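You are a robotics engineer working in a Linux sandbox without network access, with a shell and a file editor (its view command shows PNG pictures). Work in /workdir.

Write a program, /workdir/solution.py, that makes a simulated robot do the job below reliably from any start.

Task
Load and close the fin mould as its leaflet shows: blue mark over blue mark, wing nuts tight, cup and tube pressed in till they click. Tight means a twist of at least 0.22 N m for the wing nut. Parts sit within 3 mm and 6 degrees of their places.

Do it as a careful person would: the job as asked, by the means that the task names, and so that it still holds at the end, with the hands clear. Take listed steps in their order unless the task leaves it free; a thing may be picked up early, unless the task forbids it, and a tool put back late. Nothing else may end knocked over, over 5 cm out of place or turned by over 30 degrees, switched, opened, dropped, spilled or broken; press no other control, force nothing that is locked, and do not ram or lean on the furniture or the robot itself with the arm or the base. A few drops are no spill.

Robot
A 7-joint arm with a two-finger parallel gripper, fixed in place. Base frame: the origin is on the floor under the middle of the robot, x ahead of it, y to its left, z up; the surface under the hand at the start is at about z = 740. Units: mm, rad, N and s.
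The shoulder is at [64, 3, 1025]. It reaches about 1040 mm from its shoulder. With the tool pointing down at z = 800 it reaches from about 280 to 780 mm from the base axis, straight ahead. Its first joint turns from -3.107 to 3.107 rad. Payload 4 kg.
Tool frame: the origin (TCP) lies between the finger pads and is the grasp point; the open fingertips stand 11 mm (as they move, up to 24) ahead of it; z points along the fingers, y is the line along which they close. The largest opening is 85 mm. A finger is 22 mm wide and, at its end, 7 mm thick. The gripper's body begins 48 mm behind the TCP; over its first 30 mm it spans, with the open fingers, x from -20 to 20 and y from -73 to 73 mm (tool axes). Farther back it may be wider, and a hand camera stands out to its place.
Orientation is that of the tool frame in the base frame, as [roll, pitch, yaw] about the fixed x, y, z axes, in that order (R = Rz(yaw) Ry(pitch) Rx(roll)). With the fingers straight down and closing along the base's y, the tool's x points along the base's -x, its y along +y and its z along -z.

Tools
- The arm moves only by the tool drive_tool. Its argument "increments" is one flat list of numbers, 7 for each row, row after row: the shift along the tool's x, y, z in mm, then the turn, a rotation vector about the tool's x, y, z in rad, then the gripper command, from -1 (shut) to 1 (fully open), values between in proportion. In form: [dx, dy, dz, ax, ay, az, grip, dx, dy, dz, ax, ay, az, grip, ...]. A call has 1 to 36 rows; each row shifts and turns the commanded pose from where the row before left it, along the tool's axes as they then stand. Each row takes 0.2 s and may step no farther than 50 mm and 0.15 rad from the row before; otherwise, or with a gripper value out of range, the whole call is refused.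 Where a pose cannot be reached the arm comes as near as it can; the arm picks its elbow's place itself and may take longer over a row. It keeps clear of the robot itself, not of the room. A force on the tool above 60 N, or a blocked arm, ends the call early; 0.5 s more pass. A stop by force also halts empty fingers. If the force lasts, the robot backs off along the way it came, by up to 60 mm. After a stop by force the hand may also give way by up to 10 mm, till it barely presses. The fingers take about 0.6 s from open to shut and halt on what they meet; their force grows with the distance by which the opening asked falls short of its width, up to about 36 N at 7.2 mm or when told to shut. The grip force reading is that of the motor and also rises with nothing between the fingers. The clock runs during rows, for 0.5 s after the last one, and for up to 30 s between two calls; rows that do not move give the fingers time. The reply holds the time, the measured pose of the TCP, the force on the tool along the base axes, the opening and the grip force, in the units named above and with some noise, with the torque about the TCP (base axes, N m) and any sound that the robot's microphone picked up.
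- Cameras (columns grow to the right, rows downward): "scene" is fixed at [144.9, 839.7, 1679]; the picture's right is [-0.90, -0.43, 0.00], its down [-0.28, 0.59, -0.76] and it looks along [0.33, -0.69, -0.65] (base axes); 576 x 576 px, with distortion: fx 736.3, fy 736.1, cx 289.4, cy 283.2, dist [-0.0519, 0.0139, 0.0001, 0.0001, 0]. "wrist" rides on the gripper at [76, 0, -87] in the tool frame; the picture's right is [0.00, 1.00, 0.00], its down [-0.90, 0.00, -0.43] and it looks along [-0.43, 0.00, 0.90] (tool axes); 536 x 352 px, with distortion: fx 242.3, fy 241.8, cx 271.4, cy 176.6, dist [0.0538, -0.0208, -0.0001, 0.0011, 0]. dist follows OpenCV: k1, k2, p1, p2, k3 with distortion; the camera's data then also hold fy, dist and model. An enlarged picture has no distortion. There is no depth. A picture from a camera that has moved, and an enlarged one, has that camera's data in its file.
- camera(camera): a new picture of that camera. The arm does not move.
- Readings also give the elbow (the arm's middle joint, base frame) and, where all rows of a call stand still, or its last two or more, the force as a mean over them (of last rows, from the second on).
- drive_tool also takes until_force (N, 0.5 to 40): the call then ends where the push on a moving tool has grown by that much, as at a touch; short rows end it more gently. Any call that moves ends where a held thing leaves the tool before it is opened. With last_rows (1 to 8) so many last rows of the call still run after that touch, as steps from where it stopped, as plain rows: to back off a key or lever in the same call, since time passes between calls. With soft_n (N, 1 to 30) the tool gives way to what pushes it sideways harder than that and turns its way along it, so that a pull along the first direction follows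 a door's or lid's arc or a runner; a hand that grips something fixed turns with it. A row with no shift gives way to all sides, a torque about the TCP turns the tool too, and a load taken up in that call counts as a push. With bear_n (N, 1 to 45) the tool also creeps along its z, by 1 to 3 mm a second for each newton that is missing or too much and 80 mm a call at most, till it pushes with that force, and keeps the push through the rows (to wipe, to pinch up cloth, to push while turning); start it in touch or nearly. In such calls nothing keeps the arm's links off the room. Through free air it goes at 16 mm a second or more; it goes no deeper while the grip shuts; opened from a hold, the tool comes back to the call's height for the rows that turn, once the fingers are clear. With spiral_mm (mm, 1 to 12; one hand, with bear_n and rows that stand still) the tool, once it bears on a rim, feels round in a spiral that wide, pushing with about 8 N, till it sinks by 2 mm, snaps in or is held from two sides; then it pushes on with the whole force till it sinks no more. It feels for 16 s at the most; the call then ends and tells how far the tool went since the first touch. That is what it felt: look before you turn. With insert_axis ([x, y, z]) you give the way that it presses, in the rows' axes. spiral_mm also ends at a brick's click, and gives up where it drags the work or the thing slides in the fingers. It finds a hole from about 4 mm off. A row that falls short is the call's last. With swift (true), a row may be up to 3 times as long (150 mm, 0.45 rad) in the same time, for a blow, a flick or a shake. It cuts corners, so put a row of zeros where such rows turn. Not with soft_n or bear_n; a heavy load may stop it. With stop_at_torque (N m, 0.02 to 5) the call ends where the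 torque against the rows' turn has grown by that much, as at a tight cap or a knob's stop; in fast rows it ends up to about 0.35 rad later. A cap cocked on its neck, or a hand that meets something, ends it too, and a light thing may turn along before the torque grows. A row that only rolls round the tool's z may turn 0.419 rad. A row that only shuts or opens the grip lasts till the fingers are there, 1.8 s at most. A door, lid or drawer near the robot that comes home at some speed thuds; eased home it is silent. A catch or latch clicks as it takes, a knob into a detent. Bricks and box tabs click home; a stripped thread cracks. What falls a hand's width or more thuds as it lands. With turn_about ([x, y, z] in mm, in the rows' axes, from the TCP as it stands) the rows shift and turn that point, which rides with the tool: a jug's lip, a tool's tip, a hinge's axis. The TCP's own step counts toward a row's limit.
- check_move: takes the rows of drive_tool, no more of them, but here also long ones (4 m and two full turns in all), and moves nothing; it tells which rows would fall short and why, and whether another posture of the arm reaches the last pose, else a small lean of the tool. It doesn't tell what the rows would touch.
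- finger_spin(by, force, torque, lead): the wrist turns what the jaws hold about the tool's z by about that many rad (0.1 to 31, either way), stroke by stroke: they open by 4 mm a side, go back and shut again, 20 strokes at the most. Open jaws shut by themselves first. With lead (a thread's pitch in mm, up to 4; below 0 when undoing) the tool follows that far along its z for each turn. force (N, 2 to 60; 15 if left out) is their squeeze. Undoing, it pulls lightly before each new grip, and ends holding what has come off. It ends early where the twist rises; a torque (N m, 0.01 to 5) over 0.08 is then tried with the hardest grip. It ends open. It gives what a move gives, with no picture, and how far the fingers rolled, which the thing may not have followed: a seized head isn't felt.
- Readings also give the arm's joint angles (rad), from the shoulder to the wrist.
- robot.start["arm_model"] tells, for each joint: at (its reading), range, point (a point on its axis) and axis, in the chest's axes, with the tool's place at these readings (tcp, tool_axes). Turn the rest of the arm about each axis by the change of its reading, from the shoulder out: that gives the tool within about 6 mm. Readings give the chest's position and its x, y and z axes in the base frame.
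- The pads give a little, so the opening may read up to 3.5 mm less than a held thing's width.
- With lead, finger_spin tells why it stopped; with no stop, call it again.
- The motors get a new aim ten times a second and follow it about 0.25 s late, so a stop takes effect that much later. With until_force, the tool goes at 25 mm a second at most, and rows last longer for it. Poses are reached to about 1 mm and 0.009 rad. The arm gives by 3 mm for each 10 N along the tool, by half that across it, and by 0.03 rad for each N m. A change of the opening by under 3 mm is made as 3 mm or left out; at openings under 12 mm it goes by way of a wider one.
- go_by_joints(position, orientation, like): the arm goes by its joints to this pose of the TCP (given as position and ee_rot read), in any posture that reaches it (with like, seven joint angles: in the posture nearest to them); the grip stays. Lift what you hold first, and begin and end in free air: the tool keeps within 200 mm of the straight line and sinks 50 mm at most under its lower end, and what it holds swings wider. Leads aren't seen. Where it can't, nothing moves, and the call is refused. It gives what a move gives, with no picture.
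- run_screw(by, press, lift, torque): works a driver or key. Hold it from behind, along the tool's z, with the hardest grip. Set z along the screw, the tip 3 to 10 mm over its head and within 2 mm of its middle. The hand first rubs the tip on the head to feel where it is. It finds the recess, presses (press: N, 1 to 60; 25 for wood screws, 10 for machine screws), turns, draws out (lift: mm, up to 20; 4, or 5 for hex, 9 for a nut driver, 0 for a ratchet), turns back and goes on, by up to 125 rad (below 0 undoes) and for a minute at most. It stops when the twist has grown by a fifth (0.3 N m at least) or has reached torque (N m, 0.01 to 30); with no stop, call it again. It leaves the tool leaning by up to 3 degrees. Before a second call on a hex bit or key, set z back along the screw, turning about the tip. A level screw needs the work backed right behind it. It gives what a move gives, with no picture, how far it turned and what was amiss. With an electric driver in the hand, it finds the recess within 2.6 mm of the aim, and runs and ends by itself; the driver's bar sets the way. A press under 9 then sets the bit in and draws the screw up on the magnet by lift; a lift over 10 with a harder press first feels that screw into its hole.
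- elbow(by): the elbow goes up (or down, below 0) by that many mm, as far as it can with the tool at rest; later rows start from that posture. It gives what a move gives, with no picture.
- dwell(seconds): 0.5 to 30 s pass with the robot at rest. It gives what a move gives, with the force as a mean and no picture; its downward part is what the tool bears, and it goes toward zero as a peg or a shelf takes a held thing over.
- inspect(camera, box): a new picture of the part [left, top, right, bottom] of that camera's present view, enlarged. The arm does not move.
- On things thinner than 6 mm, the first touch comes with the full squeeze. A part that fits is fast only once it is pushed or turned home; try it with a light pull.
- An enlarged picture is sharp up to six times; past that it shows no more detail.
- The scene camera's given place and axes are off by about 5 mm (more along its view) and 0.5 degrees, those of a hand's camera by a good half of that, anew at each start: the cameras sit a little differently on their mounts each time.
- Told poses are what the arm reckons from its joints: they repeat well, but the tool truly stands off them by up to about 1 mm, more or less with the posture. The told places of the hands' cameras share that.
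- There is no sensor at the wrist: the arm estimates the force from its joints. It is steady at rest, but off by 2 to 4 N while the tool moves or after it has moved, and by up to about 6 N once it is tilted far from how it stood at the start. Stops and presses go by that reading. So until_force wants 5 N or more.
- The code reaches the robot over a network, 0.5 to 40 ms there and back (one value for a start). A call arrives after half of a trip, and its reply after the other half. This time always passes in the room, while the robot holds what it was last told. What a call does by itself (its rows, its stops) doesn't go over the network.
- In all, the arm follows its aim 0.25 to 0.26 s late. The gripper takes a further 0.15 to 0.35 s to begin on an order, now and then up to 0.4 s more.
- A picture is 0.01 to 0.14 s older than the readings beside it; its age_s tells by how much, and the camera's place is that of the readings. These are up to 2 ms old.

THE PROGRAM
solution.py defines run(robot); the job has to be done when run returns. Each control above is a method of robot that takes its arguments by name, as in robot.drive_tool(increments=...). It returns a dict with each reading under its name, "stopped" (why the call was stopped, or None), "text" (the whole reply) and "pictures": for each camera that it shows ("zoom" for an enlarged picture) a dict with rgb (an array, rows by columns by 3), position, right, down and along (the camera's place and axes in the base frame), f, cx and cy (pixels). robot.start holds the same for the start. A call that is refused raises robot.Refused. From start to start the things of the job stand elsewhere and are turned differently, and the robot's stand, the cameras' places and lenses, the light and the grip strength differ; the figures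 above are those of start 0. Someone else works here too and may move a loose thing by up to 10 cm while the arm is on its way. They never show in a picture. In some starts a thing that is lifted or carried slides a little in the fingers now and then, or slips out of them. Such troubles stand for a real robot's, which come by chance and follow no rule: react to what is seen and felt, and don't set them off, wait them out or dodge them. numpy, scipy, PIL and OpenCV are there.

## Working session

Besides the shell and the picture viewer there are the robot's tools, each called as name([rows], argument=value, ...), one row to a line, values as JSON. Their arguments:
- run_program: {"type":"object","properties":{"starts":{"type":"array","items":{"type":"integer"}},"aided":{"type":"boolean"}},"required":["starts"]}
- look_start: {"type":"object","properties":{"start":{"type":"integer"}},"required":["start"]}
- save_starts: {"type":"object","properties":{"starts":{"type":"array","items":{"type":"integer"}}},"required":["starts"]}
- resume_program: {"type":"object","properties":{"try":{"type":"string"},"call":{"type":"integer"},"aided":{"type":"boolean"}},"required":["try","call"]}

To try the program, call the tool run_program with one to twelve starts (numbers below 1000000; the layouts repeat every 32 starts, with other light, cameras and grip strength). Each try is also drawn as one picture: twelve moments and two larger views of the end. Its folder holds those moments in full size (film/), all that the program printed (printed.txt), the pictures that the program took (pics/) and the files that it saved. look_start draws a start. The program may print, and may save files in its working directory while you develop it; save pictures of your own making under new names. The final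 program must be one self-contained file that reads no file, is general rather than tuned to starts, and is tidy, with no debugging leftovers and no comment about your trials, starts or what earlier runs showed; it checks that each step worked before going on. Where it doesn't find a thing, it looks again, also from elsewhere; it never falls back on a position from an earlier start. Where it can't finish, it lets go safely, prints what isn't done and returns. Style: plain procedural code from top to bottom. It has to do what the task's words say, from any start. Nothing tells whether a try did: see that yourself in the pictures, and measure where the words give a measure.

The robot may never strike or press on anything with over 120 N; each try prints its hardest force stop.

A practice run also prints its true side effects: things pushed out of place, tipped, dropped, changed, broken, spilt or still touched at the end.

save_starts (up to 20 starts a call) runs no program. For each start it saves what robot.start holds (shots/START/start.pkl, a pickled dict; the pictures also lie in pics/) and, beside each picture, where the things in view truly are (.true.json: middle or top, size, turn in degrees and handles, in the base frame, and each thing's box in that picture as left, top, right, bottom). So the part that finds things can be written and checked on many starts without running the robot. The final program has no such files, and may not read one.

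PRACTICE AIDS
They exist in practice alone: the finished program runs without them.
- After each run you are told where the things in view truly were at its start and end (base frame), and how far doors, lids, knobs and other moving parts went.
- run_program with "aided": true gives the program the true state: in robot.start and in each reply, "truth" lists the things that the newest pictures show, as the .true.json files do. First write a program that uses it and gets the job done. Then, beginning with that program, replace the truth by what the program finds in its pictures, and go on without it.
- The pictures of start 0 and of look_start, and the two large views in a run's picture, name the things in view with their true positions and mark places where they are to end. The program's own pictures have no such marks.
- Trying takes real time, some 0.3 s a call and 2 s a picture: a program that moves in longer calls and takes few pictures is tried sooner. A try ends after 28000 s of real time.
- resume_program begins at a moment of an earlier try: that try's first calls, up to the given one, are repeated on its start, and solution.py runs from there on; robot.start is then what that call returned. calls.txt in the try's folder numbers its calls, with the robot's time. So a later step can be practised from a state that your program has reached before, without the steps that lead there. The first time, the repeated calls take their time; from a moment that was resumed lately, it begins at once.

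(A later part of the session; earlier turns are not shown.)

```bash
cd /workdir && sed -n 675,1290p solution.py
```

```text
# ---------------------------------------------------------------- moving the arm

DOWN = pose(turn=(np.pi, 0, 0))
STILL = [0.0] * 6


def note(reply):
    arm.reply, arm.width = reply, reply['grip_width']
    arm.tool = pose(reply['position'])
    arm.tool[:3, :3] = Rotation.from_euler('xyz', reply['ee_rot']).as_matrix()
    heard = ''.join(line for line in reply['text'].splitlines() if line.startswith('heard'))
    arm.clicked = (arm.clicked or 'snap' in heard or 'click' in heard) and 'pop' not in heard


def slipped():
    """The part has left its place in the fingers; it still counts as held if they cannot shut."""
    kind = arm.held.kind
    note(arm.robot.drive_tool(increments=[*STILL, arm.grip]))
    arm.held.width = arm.width
    if arm.width < 1:
        arm.held = None
    return Trouble(f'the {kind} slipped {"in" if arm.held else "out of"} the fingers')


def drive(rows, **guards):
    """Run the rows; tell whether one of the guards stopped them."""
    for first in range(0, len(rows), 36):
        increments = [float(value) for row in rows[first:first + 36] for value in (*row, arm.grip)]
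        note(arm.robot.drive_tool(increments=increments, **guards))
        stop = arm.reply['stopped']
        if arm.held and ('left the tool' in (stop or '') or arm.width < arm.held.width - 4):
            raise slipped()
        if stop and not guards:
            raise Trouble(stop)
        if stop or 'out of reach' in arm.reply['text']:
            return bool(stop)
    return False


def set_opening(width):
    arm.grip = float(np.clip(width / 42.5 - 1, -1, 1))


def jaws(width):
    set_opening(width)
    drive([STILL])


def raised(T, by):
    return pose(UP * by) @ T


def rows_through(poses, step, turn_step=0.14):
    rows = []
    for A, B in zip(poses, poses[1:]):
        change = inv(A) @ B
        shift, turn = change[:3, 3], turn_of(change)
        count = int(max(norm(shift) / step, norm(turn) / turn_step)) + 1
        rows += [[*apply(pose(turn=-turn * i / count), shift / count), *turn / count] for i in range(count)]
    return rows


def glide(goal, step=12, **guards):
    return drive(rows_through([arm.tool, goal], step) + [STILL] * (not guards), **guards)


def off_by(goal):
    """How far the tool is from the goal, in mm at the fingers."""
    change = inv(arm.tool) @ goal
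    return norm(change[:3, 3]) + 60 * norm(turn_of(change))


def settle(goal, tolerance=0.6):
    """Close in on the goal, unless the tool has come to rest on something."""
    for _ in range(4):
        if off_by(goal) < tolerance or arm.reply['contact_force'][2] > 14:
            break
        glide(goal)


def lower(distance, force, step=3):
    """Go straight down till something pushes back; tell whether it did."""
    return glide(raised(arm.tool, -distance), step, until_force=force)


def swing(a, b):
    """The least turn that takes direction a to direction b."""
    axis = np.cross(a, b)
    return unit(axis) * np.arctan2(norm(axis), a @ b)


def corner(a, b, opposite):
    """The angle between the sides a and b of a triangle."""
    return np.arccos(np.clip((a ** 2 + b ** 2 - opposite ** 2) / (2 * a * b), -1, 1))


def posture(poses):
    """With the elbow up: the wrist's distance from the shoulder, and its angles.

    The hand is turned to a side round the forearm, bent off the forearm's line, and rolled round its own.
    """
    line = apply(poses, (0, 0, -arm.hand)) - arm.shoulder
    stretch, left = norm(line), unit(np.cross(UP, line))
    dip = corner(arm.fore, stretch, arm.upper)[..., None]
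    forearm = np.cos(dip) * unit(line) - np.sin(dip) * np.cross(unit(line), left)
    R = np.stack([np.cross(left, forearm), left, forearm], -2) @ poses[..., :3, :3]
    return Bag(stretch=stretch, side=bearing(R[..., 2]), bend=np.arccos(np.clip(R[..., 2, 2], -1, 1)),
               roll=bearing(R[..., 2, :]))


def pose_with(place, side, bend, roll):
    """The tool pose at this place that has the elbow up and the wrist at these angles."""
    hand = pose(UP * arm.fore) @ spin(side) @ lean(bend) @ spin(np.pi - roll) @ pose(UP * arm.hand)
    (x, y, z), line = hand[:3, 3], place - arm.shoulder
    out = np.sqrt(max(1, norm(line[:2]) ** 2 - y ** 2))
    pitch = np.arctan2(out, line[2]) + corner(np.hypot(x, z), np.hypot(out, line[2]), arm.upper) - np.arctan2(x, z)
    T = spin(bearing(line) - np.arctan2(y, out)) @ lean(pitch) @ hand
    T[:3, 3] = place
    return T


def sweep(goal, step):
    """Poses straight to the goal. The wrist's angles change evenly, which keeps them off their stops."""
    start, end = (np.array([*T[:3, 3], posture(T).side, posture(T).bend, posture(T).roll]) for T in (arm.tool, goal))
    rolled = arm.reply['joint angles'][6]
    end[5] = start[5] + wrap(rolled + end[5] - start[5]) - rolled
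    change = end - start
    count = int(max(norm(change[:3]) / step, norm(change[3:5]) / 0.09, abs(change[5]) / 0.13)) + 2
    return np.array([pose_with(state[:3], *state[3:]) for state in np.linspace(start, end, count)])


def hand_points(width):
    points = []
    for i, box in enumerate(hand_boxes(width)):
        spacing = 6 if i < 8 and i % 4 < 2 else 12 if i < 9 else 24
        grid = block(*(np.linspace(*ends, int(np.ceil(np.ptp(ends) / spacing)) + 1) for ends in box))
        points.append(grid[np.any([np.isin(grid[:, k], box[k]) for k in range(3)], 0)])
    return np.vstack(points)


def load_points():
    if not arm.held:
        return np.zeros((0, 3))
    form = SHAPES[arm.held.kind]
    foot = form.solids[0].min(0), form.solids[0].max(0)
    sole = block(*(np.arange(foot[0][k], foot[1][k], 12) for k in (0, 1)), [foot[0][2]])
    return apply(arm.held.T, np.vstack([form.corners, sole[:len(sole) * (form.radius > 50)]]))


def route(goal, spare):
    """Rows to the goal that pass over everything on the way, with this spare height."""
    step = 16 if arm.held else 40
    poses = sweep(goal, step)
    heights = np.maximum(widened(height_map(scenery()), 12) + 9, BENCH + 24)
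    points = np.vstack([hand_points(arm.width), hand_points(42.5 * (arm.grip + 1)), load_points()])
    need = np.maximum(0, spare - headroom(heights, poses, points))
    index = np.arange(len(poses))
    lifts = (need - 0.7 * step * np.maximum(0, abs(index[:, None] - index) - 1)).max(1)
    poses = [raised(T, lift) for T, lift in zip(poses, lifts)]
    up = rows_through([arm.tool, poses[0]], 12) + [STILL] if lifts[0] > 0.5 else []
    down = [STILL] + rows_through([poses[-1], goal], 10) if lifts[-1] > 0.5 else []
    return up + rows_through(poses, 1.2 * step) + down + [STILL]


def rise():
    glide(raised(arm.tool, max(0, BENCH + 200 - arm.tool[2, 3])), 15)


def unwind():
    """Go to a plain posture, elbow up, high over the middle of the bench."""
    home = np.array([520, 0, BENCH + 260])
    rise()
    glide(pose((min(0, 600 - arm.tool[0, 3]), 0, 0)) @ arm.tool, 30)
    for _ in range(3):
        try:
            return note(arm.robot.go_by_joints(position=home.tolist(), orientation=[np.pi, 0, np.pi / 2],
                                               like=[0, 0.4, 0, 1.5, 0, 1.2, 1.5]))
        except arm.robot.Refused:
            plumb = pose(turn=swing(arm.tool[:3, 2], -UP)) @ arm.tool @ spin(0.7 * arm.reply['joint angles'][6])
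            plumb[:3, 3] = home
            glide(plumb, 30)
            note(arm.robot.elbow(by=300))
    raise Trouble('the arm does not come to a plain posture')


def travel(goal, spare=0):
    plain = posture(arm.tool)
    if norm(wrap(np.subtract(arm.reply['joint angles'][5:], (plain.bend, plain.roll)))) > 0.5 and off_by(goal) > 50:
        note(arm.robot.elbow(by=300))
    if arm.reply['joint angles'][5] < 0 and not arm.held:
        unwind()
    drive(route(goal, spare))
    if off_by(goal) > 8 and norm(arm.reply['contact_force']) < 9:
        unwind()
        drive(route(goal, spare))
    if off_by(goal) > 8:
        raise Trouble('the arm fell short of a pose')


# ---------------------------------------------------------------- planning grips and views

def strain(poses, roll=None):
    """How awkward the poses are for the arm; endless where it cannot take them and rise from them."""
    low, high = posture(poses), posture(raised(poses, 55))
    farthest, sharpest = np.maximum(low.stretch, high.stretch), np.maximum(low.bend, high.bend)
    limit = arm.upper + arm.fore - 7
    tilt = np.arccos(np.clip(-poses[..., 2, 2], -1, 1))
    cost = (tilt / 0.8) ** 2 + np.maximum(0, farthest - limit + 25) / 40
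    cost += 2 * np.maximum(0, 0.7 - low.bend) + 3 * np.maximum(0, sharpest - 1.75)
    cost += 0.4 * np.maximum(0, abs(low.side) - 0.8)
    if roll is None:
        cost += 0.4 * (low.roll / 2.7) ** 6 + 0.04 * abs(low.roll - arm.reply['joint angles'][6])
    else:
        cost += 0.5 * abs(low.roll - roll)
    able = (farthest < limit) & (low.stretch > 255) & (low.bend > 0.35) & (sharpest < 1.97)
    return np.where(able & (abs(low.side) < 2.85) & (abs(low.roll) < 2.7) & (tilt < 1.2), cost, np.inf)


def danger_maps(things):
    """Height maps with growing margins, each with the price of coming into it."""
    heights = height_map(things)
    return [(widened(heights, margin), price) for margin, price in ((2, np.inf), (5, 0.8), (10, 0.3))]


def pose_costs(poses, widths, maps, roll=None):
    """Strain, plus a price for coming near things with the hand at these openings."""
    cost = strain(poses, roll)
    points = np.vstack([hand_points(width) for width in widths])
    for some, (heights, price) in [(points[::15], maps[0])] + [(points, entry) for entry in maps]:
        left = np.isfinite(cost)
        if left.any():
            cost[left] += np.where(headroom(heights, poses[left], some) < 0.9, price, 0)
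    return cost


def grip_choices(point, width, ways, pads, price=0.0, most=105):
    """Tool poses in a part's frame that put the point at each (across, depth) of the pads.

    The hand tilts about the pads by up to the most, in degrees.
    """
    choices = [(pose(point) @ way @ DOWN @ lean(tilt) @ pose((-across, 0, depth - tip(width))),
                price + 0.08 * abs(across) + 1.2 / depth)
               for way, tilt, (across, depth) in product(ways, np.radians(np.arange(-most, most + 1, 7.5)), pads)]
    return Bag(width=width, poses=np.array([T for T, _ in choices]), prices=np.array([p for _, p in choices]))


def end_to_end(length, depth):
    """Grips on the two ends of a lying round part."""
    ways = [pose(turn=(side * np.pi / 2, 0, 0)) for side in (-1, 1)]
    return grip_choices((0, 0, length / 2), length, ways, [(across, depth) for across in (0, -9.5, 9.5)], 2.0, 0)


SHALLOW = [(0, 4), (-5, 4), (5, 4), (-8, 3), (8, 3)]
CORNER = [(-8.5, 2.3), (8.5, 2.3)]
DEEP = [(0, 12), (0, 7), (-5, 7), (5, 7)]
GRIPS = {
    'dowel': [grip_choices((0, 0, 29), 10, turns(1), DEEP + SHALLOW + CORNER), end_to_end(36, 3)],
    'bush': [grip_choices((0, 0, z), 14, turns(1), SHALLOW, price) for z, price in ((13.5, 0), (9, 0.3))]
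    + [end_to_end(17, 5)],
    'core': [grip_choices((x, 0, 13.5), 56, turns(2), SHALLOW, price, 30) for x, price in ((28, 0), (12, 0.5))],
    'top': [grip_choices((2, 0, 36), 18, turns(2), DEEP, most=15)],
    'nut': [grip_choices((0, 0, 8.5), 15, turns(2), SHALLOW),
            grip_choices((0, 0, 15), 42, flips(np.pi / 2), DEEP + SHALLOW + CORNER, 1.0, 165)],
    'cup': [grip_choices((0, 0, 26), 31.6, turns(1), DEEP + SHALLOW[:1], most=150), end_to_end(40, 11)],
    'tube': [grip_choices((0, 0, z), 13, turns(1), DEEP + SHALLOW, price) for z, price in ((40, 0), (45, 0.2))]
    + [end_to_end(50, 4)],
}
ROUND = ('dowel', 'bush', 'cup', 'tube')
SELF_RIGHTING = {'bush': [lean(-0.35), lean(0.35)], 'nut': [pose(turn=(side * 0.6, 0, 0)) for side in (-1, 1)]}


def letdowns(poses):
    """For each tool pose, how many grips much like it have failed."""
    marks = [(0, 0, 0), lens.nominal[:3, 3]]
    return sum(norm(apply(poses, marks) - apply(T, marks)).max(-1) < 35 for T in world.failed_grips)


def grip_tables(thing, starts, goals, straight):
    """For each sort of grip and opening, the costs of its grips at each start and at each goal."""
    for grips in GRIPS[thing.kind][:1 if straight else None]:
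        able = np.isfinite(strain(starts[:, None] @ grips.poses)).any(0)
        able &= (grips.poses[:, 2, 2] < -0.9999) | (not straight)
        tools = goals[:, None] @ grips.poses[able]
        places = pose_costs(tools, (grips.width, grips.width + 8), thing.there, 2.0 if straight else None)
        places += grips.prices[able] + np.maximum(0, -0.6 * tools[..., 2, 0])
        useful = np.isfinite(places).any(0)
        poses = grips.poses[able][useful]
        for gap, price in ((14, 0), (7, 0.6), (3, 1.5)) if useful.any() else ():
            picks = pose_costs(starts[:, None] @ poses, (grips.width, grips.width + gap), thing.here) + price
            picks += 1.5 * letdowns(starts[:, None] @ poses)
            yield Bag(poses=poses, width=grips.width, opening=grips.width + gap, picks=picks, places=places[:, useful])


def alike(kind, T, count):
    """The pose, and those that look the same since the part is round or has two like ends."""
    if kind not in ROUND:
        return T[None]
    if abs(T[2, 2]) > 0.98:
        poses = T @ np.array(turns(count))
    else:
        poses = T @ spin(bearing(T[2, :3])) @ np.array(turns(4))
    if kind in ('dowel', 'bush') and not upright(T):
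        poses = np.concatenate([poses, poses @ about(SHAPES[kind].middle, DOWN)])
    return poses


def plan(thing, goals, straight=False, onward=0.0):
    """The cheapest way to take the thing and bring it to one of the goals, each with its onward cost.

    straight asks for the fingers along the part's axis, with the wrist wound back for screwing.
    """
    starts = alike(thing.kind, thing.T, 24)
    best = Bag(cost=np.inf)
    for table in grip_tables(thing, starts, goals, straight):
        places = table.places + np.reshape(onward, (-1, 1))
        total = table.picks.min(0) + places.min(0)
        k = total.argmin()
        if total[k] < best.cost:
            best = Bag(cost=total[k], grip=table.poses[k], width=table.width, opening=table.opening,
                       start=starts[table.picks[:, k].argmin()], goal=goals[places[:, k].argmin()])
    return best


def room_map(thing, z):
    """How far it is from each spot to the nearest other thing that stands higher than z."""
    return cv2.distanceTransform((height_map(scenery(thing)) <= z).astype(np.uint8), cv2.DIST_L2, 5)


def handy_places(thing, ways):
    """The thing, turned in these ways, on a few spots of free bench at an easy reach."""
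    form = SHAPES[thing.kind]
    room = room_map(thing, BENCH)
    spots = block(np.arange(430, 660, 15), np.arange(-260, 400, 15), [BENCH])
    worth = np.minimum(height_at(room, spots), form.radius + 70) - 0.03 * norm(spots - thing.T[:3, 3])
    poses = []
    for _ in range(4):
        spot = spots[worth.argmax()]
        if not poses or height_at(room, spot) > form.radius + 15:
            rests = [rested(form, way, BENCH) for way in ways]
            poses += [pose((spot - apply(T, form.middle)) * (1, 1, 0)) @ T for T in rests]
        worth[norm(spots - spot) < 70] = -np.inf
    return np.array(poses)


def releases(thing, T):
    """The poses in which the thing may be let go so that it comes to rest at T."""
    if thing.kind in SELF_RIGHTING and upright(T) and not upright(thing.T):
        return np.array([rested(SHAPES[thing.kind], T @ tilt, BENCH) for tilt in SELF_RIGHTING[thing.kind]])
    return alike(thing.kind, T, 1)


def plan_via(thing, places, goals, straight=False):
    """The cheapest way to put the thing at one of the places, from where it is to go on to a goal."""
    starts = np.concatenate([alike(thing.kind, T, 2) for T in places])
    onward = np.full(len(places), 99.0)
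    for table in grip_tables(thing, starts, goals, straight):
        onward = np.minimum(onward, (table.picks + table.places.min(0)).reshape(len(places), -1).min(1))
    good = onward < onward.min() + 0.6
    stops = [releases(thing, T) for T in places[good]]
    way = plan(thing, np.concatenate(stops), onward=np.repeat(onward[good] + 0.5, len(stops[0])))
    way.onward = onward.min() + 0.5
    return way


def plan_move(thing, goals, straight, bias):
    """A way to a goal; where that, with the bias, costs much, maybe one to a handier place first."""
    form = SHAPES[thing.kind]
    thing.here = thing.there = danger_maps(scenery(thing))
    if thing.kind in ('top', 'nut'):
        thing.here = danger_maps(scenery(thing) + [(Bag(solids=form.solids[:1], planes=form.planes[:1]), thing.T)])
    ways = [plan(thing, goals, straight, bias)]
    standing = handy_places(thing, turns(24))
    if ways[0].cost > 3.2:
        ways.append(plan_via(thing, standing, goals, straight))
    if min(way.cost for way in ways) > 4.2 and not upright(thing.T) and form.radius < 50:
        sides = [NUT_ON_SIDE, inv(NUT_ON_SIDE)] if thing.kind == 'nut' else [lean(np.pi / 2)]
        lying = [way for side in sides for way in turns(12, side)]
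        stands = np.concatenate([releases(thing, T) for T in standing[::2]])
        ways.append(plan_via(thing, handy_places(thing, lying), stands))
        ways[2].cost += ways[1].onward
    way = min(ways, key=lambda way: way.cost)
    way.direct = way is ways[0]
    return way


def vantage(point, sight, others):
    """An easy tool pose from which the camera has the point at these coordinates of its own.

    It keeps away from where the other views were taken, so that together they tell the point's height.
    """
    seen = apply(lens.nominal, sight)
    poses = np.array([pose(point) @ spin(angle) @ DOWN @ lean(tilt) @ pose(-seen)
                      for angle, tilt in product(round_about(24), (0, -0.25, 0.25, -0.5, 0.5))])
    costs = pose_costs(raised(poses, -15), [arm.width], danger_maps(scenery()))
    for view in others:
        costs += 0.05 * np.maximum(0, 100 - norm(apply(poses, lens.nominal[:3, 3]) - view.told[:3, 3]))
    if not np.isfinite(costs.min()):
        raise Trouble('no place to look from')
    return poses[costs.argmin()]


# ---------------------------------------------------------------- looking

def photo(box, with_load=True):
    picture = arm.robot.inspect(camera='wrist', box=[float(edge) for edge in box])['pictures']['zoom']
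    held = [(SHAPES[arm.held.kind], arm.tool @ arm.held.T)] if arm.held and with_load else []
    return make_view(picture, arm.tool, arm.width, held)


def look(point, radius, with_load=True):
    """An enlarged picture of what lies within the radius of the point."""
    seen = apply(inv(arm.tool @ lens.nominal @ lens.mount), point)
    depth = max(seen[2], 40)
    half = lens.size / 2 * np.clip(2 * radius * lens.f / depth / lens.size[1], 1 / 6, 1)
    middle = np.clip(lens.centre + lens.f * seen[:2] / depth, half, lens.size - half)
    return photo([*(middle - half), *(middle + half)], with_load)


def look_twice(point, radius, distance):
    """Pictures of the point from two sides."""
    set_opening(85)
    views = []
    for side in (-55, 55):
        travel(vantage(point, (side, -20, distance), views))
        views.append(look(point, radius))
    return views


def scan():
    """Overlapping pictures of the whole bench; each scan looks from other places than the one before."""
    world.scans += 1
    heading, x = ((np.pi / 2, 550), (-np.pi / 2, 535), (np.pi / 2, 510))[(world.scans - 1) % 3]
    jaws(85)
    rows = np.linspace(-460, 460, 9)
    views = []
    for y in rows[::-1] if arm.tool[1, 3] > 0 else rows:
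        travel(pose((x - 30 * (abs(y) > 400), y, BENCH + 250)) @ spin(heading) @ DOWN)
        for left in (0, 0.245, 0.49):
            views.append(photo(np.array([left, 0.05, left + 0.51, 0.56]) * np.tile(lens.size, 2)))
    return views


def fit_mould(views, screens=()):
    """Fit the mould's pose anew, since it slides easily; tell whether the pictures bear it out."""
    form, screens = SHAPES[mould_kind()], [*screens, *seated()]
    guesses = [world.mould @ spin(angle) for angle in (0, -0.02, 0.02, -0.04, 0.04)]
    T = slide_search(form, guesses, views, 7.5, 1.5, screens)[0]
    T = refine(form, T, views, (2, 2, 0, 0, 0, 0.02), screens=screens)
    good = quality(form, T, views, screens) > 0.42
    if good:
        world.mould = T
    return good


def find_mould(views):
    if world.mould is not None and fit_mould(views):
        return
    world.mould = None
    sort = LOOKS[mould_kind()]
    fits = search(mould_kind(), views, sort.rests[0], BENCH, 5)
    score, T, _ = max(fits, key=lambda fit: fit[0], default=(0, None, None))
    if score < sort.least:
        raise Trouble('the mould is not to be seen')
    world.mould = raised(T, BENCH - T[2, 3])


def calibrate(views):
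    """Fit the camera's mount to pictures of the mould from several sides and heights."""
    form, middle = SHAPES['base'], world.mould[:3, 3]
    heading = bearing(middle - arm.shoulder)
    pairs = []
    for angle, end in ((2.2, -1), (0.8, 1), (-0.8, -1), (-2.2, 1)):
        point = apply(world.mould, (70 * end, 0, FACE))
        travel(raised(pose(point), 70) @ spin(heading + angle) @ DOWN)
        pairs.append([look(point, 50), look(middle, 110)])
    # Each side sees the mould off by what its own place is off, less what the camera's is.
    seen = [slide_search(form, [world.mould], pair, 28, 2)[0][:3, 3] - middle for pair in pairs]
    effects = [np.hstack([np.eye(3, 2), -camera_of(pair[0])[:3, :3]]) for pair in pairs]
    errors = np.linalg.lstsq(np.vstack(effects), np.hstack(seen), rcond=None)[0]
    world.mould, lens.mount = pose((*errors[:2], 0)) @ world.mould, lens.mount @ pose(errors[2:])
    for windows in ((5, 4, 3, 2), (2, 1.5, 1), (1, 0.7)):
        world.mould = refine(form, world.mould, sum(pairs, views), (5, 5, 0, 0, 0, 0.05), windows, calibrate=True)
    if min(quality(form, world.mould, some) for some in [views, *pairs]) < 0.5:
        lens.mount, lens.scale, world.mould = np.eye(4), 1.0, None
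        raise Trouble('the camera does not agree with the mould')


def usual_floor(kind):
    return BENCH + 10 * (kind == 'tube')


def middle_of(thing):
    return apply(thing.T, SHAPES[thing.kind].middle)


def doubts(thing):
    """How often a thing at this spot has turned out not to be there."""
    return sum(norm(middle_of(thing) - spot) < 12 for spot in world.mirages)


def recheck(thing, views, reach, slack=0.0):
    """Fit a loose thing to fresh pictures; it may have been moved."""
    form = SHAPES[thing.kind]
    middle, screens = middle_of(thing), around(thing.T, form, thing)
    angles = np.linspace(-0.5, 0.5, 7) if reach > 2 and (thing.kind == 'nut' or not upright(thing.T)) else [0]
    levels = slack * (np.arange(-3, 4) if len(angles) == 1 else np.arange(-1, 2))
    guesses = [raised(about(middle, spin(angle)) @ thing.T, z) for angle in angles for z in np.unique(levels)]
    _, T = best_fit(thing.kind, guesses, views, reach, 0.75, screens, slack)
    colourless = form.radius < 50 and not upright(T) and filling(thing.kind, T, views) < 0.2
    if min(quality(form, T, [view], screens) for view in views) < LOOKS[thing.kind].least - 0.08 + 0.12 * colourless:
        world.mirages.append(middle)
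        raise Trouble(f'the {thing.kind} is not where it was')
    thing.T = T


def examine(thing):
    """Measure a thing from two sides unless it stands as it was laid out; give the pictures."""
    radius = SHAPES[thing.kind].radius
    if upright(thing.T) and not thing.moved:
        return []
    views = look_twice(middle_of(thing), radius + 14, 175 + radius / 2)
    recheck(thing, views, 6, 3)
    return views


def borne_out(thing):
    try:
        examine(thing)
    except Trouble:
        return False
    return True


def novelty(kind, T, patch, views):
    """How much better these pictures show the thing than the first ones, in which it may be a stain or clutter."""
    stains = shares_of(LOOKS[kind].colour, (patch.outline + patch.place) / 2, world.first_views)
    before = max(filling(kind, T, world.first_views), np.mean(stains or [0]))
    return 0.5 * (filling(kind, T, views) - before) - 0.7 * max(0, quality(SHAPES[kind], T, world.first_views))


def apart(thing, others):
    """Whether the thing is none of these others, nor a part that sits in the mould."""
    middles = [middle_of(other) for other in others] + [apply(T, form.middle) for form, T in seated()]
    return all(norm((middle - middle_of(thing)) * (1, 1, 0.6)) > 10 for middle in middles)


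def collect(kind, views):
    """Note the things of this kind that are still missing.

    After the first survey they may have fallen anywhere. Then what was not there at first, and lies near the
    last mishap, is the more likely. What was there at first counts if it rests as usual, or nothing else turns up.
    """
    sort, form = LOOKS[kind], SHAPES[kind]
    missing = sort.count - sum(thing.kind == kind for thing in world.loose + world.done)
    if missing < 1:
        return
    fits = [(0.1, *fit) for fit in search(kind, views, sort.rests[0], usual_floor(kind))]
    for ways in sort.rests if world.first_views else ():
        leaning = ways is sort.rests[-1] and form.radius < 50
        fits += [(-0.1 * leaning, *fit) for fit in search(kind, views, ways, slack=1)]
    heights = height_map(scenery())
    ranked = []
    for bonus, score, T, patch in fits:
        thing = Bag(kind=kind, T=T, moved=bool(world.first_views))
        odds = bonus - 0.2 * doubts(thing)
        if world.first_views:
            score += max(novelty(kind, T, patch, views), 0 if bonus > 0 or world.misses[kind] > 1 else -1)
            odds -= 0.0004 * norm(middle_of(thing) - world.mishap)
        buried = height_at(heights, middle_of(thing)) > middle_of(thing)[2] + 5
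        if score > sort.least and not buried:
            ranked.append((score + odds, thing))
    tried = []
    for _, thing in sorted(ranked, key=lambda fit: -fit[0]):
        if missing and len(tried) < 5 and apart(thing, world.loose + tried):
            tried.append(thing)
            if not world.first_views or borne_out(thing) and apart(thing, world.loose):
                world.loose.append(thing)
                missing -= 1
    world.misses[kind] = world.misses[kind] + 1 if missing else 0


def find_block(views):
    """The drilled block is found by the tube that stands in it."""
    for thing in list(world.loose):
        if thing.kind == 'tube' and upright(thing.T) and abs(thing.T[2, 3] - usual_floor('tube')) < 2:
            guesses = [raised(thing.T, -10) @ turn @ pose((-18, 0, 0)) for turn in turns(90)]
            score, T = best_fit('block', guesses, views, 3, 3)
            if score > 0.35:
                world.loose.append(Bag(kind='block', T=T))


def survey():
    """Look over the whole bench and note afresh where everything is."""
    views = scan()
    if not world.first_views:
        balance_colours(views)
    world.leaflet = find_leaflet(views)
    known, world.loose = world.loose, []
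    find_mould(views)
    if not world.first_views:
        collect('top', views)
        calibrate(views)
        world.leaflet, world.loose = find_leaflet(views), []
    for thing in known:
        screens = around(thing.T, SHAPES[thing.kind])
        score, thing.T = best_fit(thing.kind, [thing.T], views, 3, 1.5, screens)
        if score > (LOOKS[thing.kind].least - 0.05 if thing.kind in LOOKS else 0.3) and not doubts(thing):
            world.loose.append(thing)
    for kind in ('top', 'core', 'cup', 'tube', 'nut', 'bush', 'dowel'):
        collect(kind, views)
        if kind == 'tube' and all(thing.kind != 'block' for thing in world.loose):
            find_block(views)
    world.first_views = world.first_views or views


# ---------------------------------------------------------------- taking and putting down
```

```bash
cd /workdir && sed -n 1290,1743p solution.py
```

```text
# ---------------------------------------------------------------- taking and putting down

def fit_load(form, T, view, lifted, scale=1):
    """The quality and the pose of the part in the fingers; scale widens the search.

    One picture leaves the distance open, so the smallest slide that explains it is taken:
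    a lifted part slides down more readily than across, and it swings about the pads.
    """
    closing = arm.tool[:3, 1]
    across = unit(np.cross(closing, UP))
    axes = np.array([across, closing, np.cross(closing, across)])
    slides = block(np.arange(-5, 5.1, 1), np.arange(-1.5, 1.6, 0.5), np.arange(-6, 9.1, 0.75) if lifted else [0])
    prices = abs(slides) @ (0.04, 0.03, 0.015)
    shifts = slides * (scale, 1, scale) @ axes
    pads = apply(arm.tool, (0, 0, tip(arm.width) - 6))
    fits = []
    for angle in np.arange(-12, 13) * 1.5 / max(form.radius, 35) if lifted else [0]:
        swung = about(pads, pose(turn=closing * angle * scale)) @ T
        scores = agreement(form, swung, [view], shifts, 0.5 * scale) - prices - 0.8 * abs(angle) - 0.05 * (angle != 0)
        fits.append((scores.max(), pose(shifts[scores.argmax()]) @ swung))
    T = max(fits, key=lambda fit: fit[0])[1]
    if scale > 1:
        T = refine(form, T, [view], (3, 0.5, 3, 0.004, 0.08, 0.02), (4, 3, 2, 1.5, 1, 0.7), axes=axes)
    leeway = (0.3 + form.radius / 100, 0.5, 0.1, 0.004, 0.008 * lifted, 0.02)
    T = refine(form, T, [view], leeway, (1.5, 1, 0.7, 0.5), axes=axes)
    return quality(form, T, [view]), T


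def measure_load(lifted=True):
    """See how the part sits in the fingers, starting each time from how it was gripped."""
    form = SHAPES[arm.held.kind]
    gripped, large = arm.tool @ arm.held.gripped, form.radius > 50
    view = look(apply(gripped, form.middle), min(form.radius + 10, 100), with_load=False)
    score, T = fit_load(form, gripped, view, lifted)
    if lifted and large:
        slid = fit_load(form, gripped, view, lifted, 3)
        score, T = slid if slid[0] > score + 0.02 else (score, T)
    if score < (0.55 if large else 0.3):
        raise Trouble(f'the {arm.held.kind} is not seen in the fingers')
    arm.held.T = inv(arm.tool) @ T


def take(thing, way, views):
    form = SHAPES[thing.kind]
    thing.T = way.start
    fingertips = apply(thing.T @ way.grip, (0, 0, tip(way.width)))
    hover = apply(thing.T, form.corners)[:, 2].max() + 18 - fingertips[2]
    closing = (thing.T @ way.grip)[:3, 1]
    back = pose(hover * np.cross(closing, unit(np.cross(UP, closing))))
    set_opening(way.opening)
    travel(back @ thing.T @ way.grip)
    recheck(thing, [*views, look(middle_of(thing), min(form.radius + 14, 110))], 1.5 if views else 6)
    grip = thing.T @ way.grip
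    settle(back @ grip, 1.0)
    for force in (7, 12):
        if not glide(grip, 5, until_force=force):
            break
    if arm.tool[2, 3] > grip[2, 3] + 2.5:
        for side in (-1, 1):
            fingertip = apply(arm.tool, (0, side * (arm.width / 2 + 9), tip(arm.width)))
            world.obstacles.append((shape([block((-3, 3), (-3, 3), (-20, 0))]), pose(fingertip)))
        raise Trouble(f'something is in the way of the fingers at the {thing.kind}')
    settle(grip)
    jaws(0)
    if abs(arm.width - way.width) > 3:
        jaws(way.opening)
        world.mirages.append(middle_of(thing))
        raise Trouble(f'the fingers did not close on the {thing.kind}')
    world.loose.remove(thing)
    in_hand = inv(arm.tool) @ thing.T
    aside = apply(in_hand @ way.grip, (0, 0, tip(way.width)))[1]
    in_hand = pose((0, -aside, 0)) @ in_hand
    arm.held = Bag(kind=thing.kind, width=arm.width, home=thing.T, gripped=in_hand, T=in_hand)
    measure_load(lifted=False)
    arm.held.gripped = arm.held.T
    glide(raised(arm.tool, hover - 12))


def let_go():
    """Open the fingers a little and draw them off; give the pose in which the part was left."""
    T, arm.held = arm.tool @ arm.held.T, None
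    jaws(arm.width + 8)
    glide(raised(arm.tool, 30))
    return T


def put_down(goal, spare=0):
    """Set the held part down, carrying it with this spare height; one left nearly upright stands up by itself."""
    kind = arm.held.kind
    travel(raised(goal @ inv(arm.held.T), 14 + spare), spare)
    measure_load()
    rest = goal @ inv(arm.held.T)
    settle(raised(rest, 10 + spare), 1.0)
    for force in (6, 9):
        if arm.tool[2, 3] > rest[2, 3] + 5:
            lower(arm.tool[2, 3] - rest[2, 3] + 2, force)
    T = let_go()
    if T[2, 2] > 0.65:
        T = pose((*T[:2, 3], apply(goal, SHAPES[kind].corners)[:, 2].min())) @ spin(bearing(T[:3, 0]))
    world.loose.append(Bag(kind=kind, T=T, moved=True))


def shove(thing):
    """Push a thing toward free bench with the shut fingers."""
    corners, middle = apply(thing.T, SHAPES[thing.kind].corners), middle_of(thing)
    low, high = corners[:, 2].min(), corners[:, 2].max()
    room = room_map(thing, low + 2)
    hands = [turn @ DOWN @ lean(tilt) @ pose(-UP * tip(0)) for turn in turns(4) for tilt in (0, -0.35, 0.35)]
    starts, shifts, costs = [], [], []
    for angle in round_about(24):
        way = spin(angle)[:3, 0]
        gain = sum(np.minimum(height_at(room, corners + distance * way), 30).mean() for distance in (12, 35))
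        gain -= 15 * sum(norm(place - middle) < 10 and shift @ way > 40 for place, shift in world.shoves)
        behind = -((corners - middle) @ way).min()
        for share, aside, depth, hand in product((0.5, 1), (0, -9, 9), (0.35, 0.7), hands):
            spot = (-share * behind - 14, aside, high - depth * (high - low))
            starts.append(pose(middle * (1, 1, 0)) @ spin(angle) @ pose(spot) @ hand)
            shifts.append(pose(45 * way))
            costs.append(0.03 * abs(aside) - depth - 0.15 * gain + 0.05 * max(0, 400 - middle[0] - 35 * way[0]))
    starts, shifts = np.array(starts), np.array(shifts)
    costs += pose_costs(starts, [0], danger_maps(scenery()))
    costs += sum(pose_costs(some, [0], thing.there) for some in (shifts @ starts, (shifts @ starts + starts) / 2)) / 4
    if np.isfinite(costs.min()):
        start, shift = starts[costs.argmin()], shifts[costs.argmin()]
        world.shoves.append((middle, shift[:3, 3]))
        jaws(0)
        travel(raised(start, high - low + 8))
        settle(raised(start, high - low + 4), 1.0)
        if not lower(high - low + 4, 7):
            glide(shift @ start, 4, until_force=8)
        glide(raised(arm.tool, 40))


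def find_way(thing, *wishes):
    """Plan the thing's move. The leaflet is known only roughly; its margin is given up if there is no other way."""
    leaflet = world.leaflet
    for retreat in (0, 15):
        world.leaflet = [(form, T @ pose((retreat, 0, 0))) for form, T in leaflet]
        way = plan_move(thing, *wishes)
        world.leaflet = leaflet
        if way.cost < 50:
            return way
    shove(thing)
    world.obstacles = []
    raise Trouble(f'the {thing.kind} cannot be gripped where it is')


def fetch(step):
    """Take a part for this step, first moving it to a handier place if need be; give its goal."""
    for moves in range(4):
        things = [thing for thing in world.loose if thing.kind == step.kind]
        if not things:
            raise Trouble(f'no {step.kind} is to be seen')
        things.sort(key=lambda thing: norm(thing.T[:2, 3] - (world.mould @ step.seat)[:2, 3]))
        thing = things[0 if step.stuck else step.setbacks // 2 % len(things)]
        views = examine(thing)
        goals = world.mould @ step.seat @ np.array(turns(1 if step.kind in ('core', 'top') else 24))
        change_place = step.setbacks % 3 == 2 and not moves
        way = find_way(thing, goals, step.kind == 'nut', 4 if change_place else -moves)
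        world.failed_grips.append(way.start @ way.grip)
        take(thing, way, views)
        world.failed_grips.pop()
        if way.direct:
            return inv(world.mould) @ way.goal
        put_down(way.goal)
    raise Trouble(f'the {step.kind} does not come to lie handily')


# ---------------------------------------------------------------- the steps of the job

LEAD = 1.25 / (2 * np.pi)    # of the studs' thread, for each rad
PUSH_FITS = ('cup', 'tube')


def step_at(kind, place, z, depth):
    """depth is the way from the part's first touch down to its seat."""
    return Bag(kind=kind, seat=pose((*place, z)), depth=depth, stuck=False, setbacks=0)


def leaflet_steps():
    return ([step_at('dowel', hole, FACE - 16, 16) for hole in DOWEL_HOLES]
            + [step_at('bush', pin, FLOOR, 14) for pin in PINS]
            + [step_at('core', np.mean(PINS, 0), FLOOR, 17), step_at('top', (0, 0), FACE, 26)]
            + [step_at('nut', stud, LID, 8) for stud in STUDS]
            + [step_at('cup', CUP_HOLE, LID - 8, 8), step_at('tube', VENT, LID - 8, 8)])


def over_seat(step, height):
    """The tool pose that has the held part so high over its seat, with the least turn of the hand."""
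    goal = world.mould @ step.seat
    if step.kind not in ('core', 'top'):
        part = arm.tool @ arm.held.T
        goal[:3, :3] = (pose(turn=swing(part[:3, 2], UP)) @ part)[:3, :3]
    return raised(goal, height) @ inv(arm.held.T)


def way_left(step):
    return (arm.tool @ arm.held.T)[2, 3] - BENCH - step.seat[2, 3]


def check_mould(point, radius):
    if not fit_mould([look(point, radius)]):
        raise Trouble('the mould is not where it was')


def aim(step, ahead, aside):
    """Bring the held part just over its seat, going by pictures of both, with this offset."""
    for _ in range(3):
        measure_load()
        if step.kind != 'top':
            check_mould(apply(world.mould, step.seat[:3, 3] * (1, 1, 0) + UP * FACE), 75)
        goal = over_seat(step, step.depth + 10)
        if off_by(goal) < 2.5:
            break
        travel(goal)
    if step.kind == 'nut' and goal[2, 2] > -0.997:
        raise Trouble('the nut has turned in the fingers')
    closing = arm.tool[:3, 1]
    settle(pose(ahead * np.cross(closing, UP) + aside * closing) @ over_seat(step, step.depth + 3), 0.45)


def sink(step):
    """Lower the held part into its seat, feeling round for it from the rim; tell whether it has entered."""
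    for force in (6, 12):
        if way_left(step) > 2.2:
            lower(way_left(step) + 0.7 + 0.15 * (force - 6), force)
    if way_left(step) > 4:
        drive([STILL] * 2, bear_n=12, spiral_mm=4, insert_axis=(-arm.tool[2, :3]).tolist())
    return way_left(step) < 4


def start_thread(step):
    """Set the held nut on its stud and turn it; tell by a light pull whether the thread has caught."""
    pull = arm.reply['contact_force'][2] / 2 - 6
    lower(8, 6, 2)
    stud = (world.mould @ step.seat)[:3, 3]
    angles = np.linspace(0, arm.reply['joint angles'][6] + 2.4, 40)
    poses = [about(stud, spin(-angle)) @ raised(arm.tool, -1.8 - LEAD * angle) for angle in angles]
    drive(rows_through([arm.tool, *poses], 3), stop_at_torque=0.6)
    free = arm.tool[2, 3] + 5
    for _ in range(15):
        drive([[0, 0, -1.2, 0, 0, 0], STILL])
        if arm.reply['contact_force'][2] < pull:
            break
        if arm.tool[2, 3] > free:
            travel(about(stud, spin(angles[-1])) @ arm.tool)
            return False
    drive([[0, 0, 2, 0, 0, 0]])
    return True


def insert(step, goal):
    """Bring the held part into its seat, trying small offsets; a part that holds fast there is let go."""
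    step.stuck = arm.clicked = False
    hover = raised(world.mould @ goal, step.depth + 10) @ inv(arm.held.T)
    if step.kind == 'top':
        aside = [pose(world.mould[:3, 1] * side + UP * 25) @ hover for side in (-125, 125)]
        travel(min(aside, key=lambda T: strain(T) + norm(T[:3, 3] - arm.tool[:3, 3]) / 500))
        check_mould(world.mould[:3, 3], 200)
        hover = over_seat(step, step.depth + 10)
    travel(hover)
    for offset in ((0, 0), (0, 0), (1.5, 0), (-1.5, 0), (0, 1.2), (0, -1.2), (3, 0), (-3, 0)):
        aim(step, *offset)
        hanging = arm.reply['contact_force'][2]
        entered = start_thread(step) if step.kind == 'nut' else sink(step)
        pull = float(np.clip(10 + arm.reply['contact_force'][2] - hanging, 10, 30))
        if entered or glide(over_seat(step, step.depth + 10), 5, until_force=pull) or arm.clicked:
            let_go()
            return
    raise Trouble(f'the {step.kind} does not go in')


def find_in_seat(step):
    """The pose of the part that stands in or over this seat, or None."""
    form = SHAPES[step.kind]
    middle = apply(world.mould @ step.seat, form.middle)
    views = look_twice(middle, max(form.radius + 20, 65), 185 + form.radius / 2)
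    if not fit_mould(views, [(form, world.mould @ step.seat)]):
        raise Trouble('the mould is not where it was')
    seat = world.mould @ step.seat
    screens = around(seat, form)
    ways = turns(18, full=np.pi) if step.kind == 'nut' else turns(1)
    guesses = [raised(seat @ way, z) for way in ways for z in np.arange(0, step.depth + 1, 2)]
    windows = (3, 2, 1.2, 0.7, 0.5) if form.radius > 50 else (2, 1.2, 0.7, 0.5)
    fits = [refine(form, T, views, (1, 1, 2, 0.03, 0.03, 0.1), windows, screens)
            for T in slide_search(form, guesses, views, 1, 1, screens)[:3]]
    score, T = max(((quality(form, T, views, screens), T) for T in fits), key=lambda fit: fit[0])
    face = apply(T, block(np.arange(15, 75, 5), np.arange(-8, 20, 4), [17]))
    only_cavity = step.kind == 'core' and np.mean(shares_of('cool', face, views) or [0]) < 0.6
    return None if only_cavity or score < LOOKS[step.kind].least else T


def proud(step, T):
    """By how much the part's highest side stands over its seat."""
    form = SHAPES[step.kind]
    return (apply(T, form.corners) - apply(world.mould @ step.seat, form.corners))[:, 2].max()


def press(step, T, force):
    """Push the part down: the cup in a grip from above, the others with the fingertips."""
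    form = SHAPES[step.kind]
    opening, width, depth = (46, 31.6, 14) if step.kind == 'cup' else (0, 0, 0)
    head = apply(T, form.middle * (0.6, 0, 2))
    poses = np.array([pose(head) @ turn @ DOWN @ pose((0, 0, depth - tip(width))) for turn in turns(24)])
    goal = poses[np.minimum(pose_costs(poses, [opening], danger_maps(scenery())), 100 + strain(poses)).argmin()]
    jaws(opening)
    travel(raised(goal, 25))
    settle(raised(goal, depth + 6))
    if depth:
        lower(depth + 6, 8)
        jaws(0)
    lower(arm.tool[2, 3] - goal[2, 3] + T[2, 3] - BENCH - step.seat[2, 3] + 4 + 0.3 * force, force, 2)
    if depth:
        glide(goal, 2, until_force=force)
        jaws(opening)
    glide(raised(goal, 25))


def twist_felt():
    """Turn on in small steps while the nut resists; give the twist that it bears in the end."""
    for count in range(14):
        drive([[0, 0, 0, 0, 0, 0.04], STILL, STILL])
        twist = arm.reply['ft_torque'][2]
        if twist > 0.6 or count > 5 and twist < 0.2:
            break
    return twist


def tighten(step, T):
    """Turn the nut down by half turns; tell whether it ended tight."""
    lowest = BENCH + step.seat[2, 3]
    foot = max(T[2, 3], lowest)
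    centre = (world.mould @ step.seat)[:3, 3]

    def grip_at(heading):
        return pose((*centre[:2], max(foot, lowest) + 5.5 + tip(15))) @ spin(heading) @ DOWN

    heading = min(bearing(T[:3, 0]) + np.array([0, np.pi]), key=lambda h: abs(posture(grip_at(h)).roll - 0.4))
    set_opening(56)
    travel(raised(grip_at(heading), 25))
    glide(grip_at(heading), 6)
    tight = False
    for _ in range(20):
        settle(grip_at(heading), 1.0)
        jaws(0)
        if not 12 < arm.width < 19:
            break
        while not tight and arm.reply['joint angles'][6] > -1.7:
            angle = min(arm.reply['joint angles'][6] + 1.9, 3.1)
            count = int(angle / (0.26 if foot > lowest + 1.2 else 0.13)) + 1
            before = arm.tool
            stopped = drive([[0, 0, LEAD * angle / count * (foot > lowest), 0, 0, angle / count]] * count,
                            stop_at_torque=0.4)
            foot -= LEAD * abs(turn_of(inv(before) @ arm.tool)[2])
            if not stopped:
                break
            tight = twist_felt() > 0.42
        heading = bearing(arm.tool[:3, 0]) + np.pi
        if tight:
            break
        jaws(56)
        drive([[0, 0, 0, 0, 0, -np.pi / 8]] * 8)
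    jaws(56)
    glide(raised(arm.tool, 30))
    note(arm.robot.elbow(by=300))
    return tight


def do_step(step):
    T = find_in_seat(step) if step.setbacks and not step.stuck else None
    if T is None:
        insert(step, fetch(step))
        T = find_in_seat(step)
    else:
        world.loose = [thing for thing in world.loose if norm(thing.T[:3, 3] - T[:3, 3]) > 8]
    fast = arm.clicked if step.kind in PUSH_FITS else step.kind != 'nut'
    for attempt in range(4):
        if T is None:
            raise Trouble(f'the {step.kind} is not in its seat')
        if fast and proud(step, T) < max(2, SHAPES[step.kind].radius / 30) + 0.3 * attempt:
            step.seat = step.seat @ spin(bearing((inv(world.mould) @ T)[:3, 0]) * (step.kind == 'nut'))
            world.done.append(step)
            arm.clicked = False
            return
        if step.kind == 'nut':
            fast = tighten(step, T)
        else:
            press(step, T, 38 if step.kind in PUSH_FITS else 14)
            fast = fast or arm.clicked or attempt > 1
        T = find_in_seat(step)
    if T is not None and step.kind != 'nut':
        step.stuck = True
        world.loose.append(Bag(kind=step.kind, T=T, moved=True))
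    raise Trouble(f'the {step.kind} does not go home')


# ---------------------------------------------------------------- the whole job

def begin(robot):
    arm.robot, arm.held, arm.clicked = robot, None, False
    note(robot.start)
    set_opening(arm.width)
    joints = np.array(robot.start['arm_model']['point'])
    arm.shoulder = np.array(robot.start['chest position']) + (*joints[0, :2], joints[1, 2])
    arm.upper, arm.fore = norm(joints[3] - joints[1]), norm(joints[5] - joints[3])
    arm.hand = norm(robot.start['arm_model']['tcp'] - joints[5])
    picture = robot.camera(camera='wrist')['pictures']['wrist']
    camera = np.eye(4)
    camera[:3] = np.stack([picture[key] for key in ('right', 'down', 'along', 'position')], 1)
    lens.nominal, lens.mount, lens.scale = inv(arm.tool) @ camera, np.eye(4), 1.0
    view = make_view(picture, arm.tool, arm.width)
    lens.f, lens.centre, lens.size = view.f, view.centre, view.size
    world.mould, world.done, world.loose, world.leaflet, world.obstacles = None, [], [], [], []
    world.scans, world.first_views, world.misses = 0, [], dict.fromkeys(LOOKS, 0)
    world.mishap, world.mirages, world.shoves, world.failed_grips = None, [], [], []


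def clear_hand():
    """Put back what is held and rise from the bench."""
    try:
        if arm.held:
            put_down(arm.held.home, 45)
    except Trouble as trouble:
        print('While putting back:', trouble)
        if arm.held:
            lower(arm.tool[2, 3] - BENCH, 6)
            let_go()
    rise()


def run(robot):
    begin(robot)
    steps = leaflet_steps()
    lost = True
    while len(world.done) < len(steps) and steps[len(world.done)].setbacks < 10:
        step = steps[len(world.done)]
        try:
            if lost:
                clear_hand()
                unwind()
                survey()
                lost = False
            do_step(step)
            print(f'The {step.kind} is in place.')
        except (Trouble, robot.Refused) as trouble:
            print(f'At the {step.kind}:', trouble)
            lost, world.mishap = True, arm.tool[:3, 3]
            step.setbacks += 1
    try:
        clear_hand()
    except (Trouble, robot.Refused) as trouble:
        print('While clearing the hand:', trouble)
    left = [step.kind for step in steps[len(world.done):]]
    print('Not done: ' + ', '.join(left) if left else 'The mould is loaded and closed.')
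```

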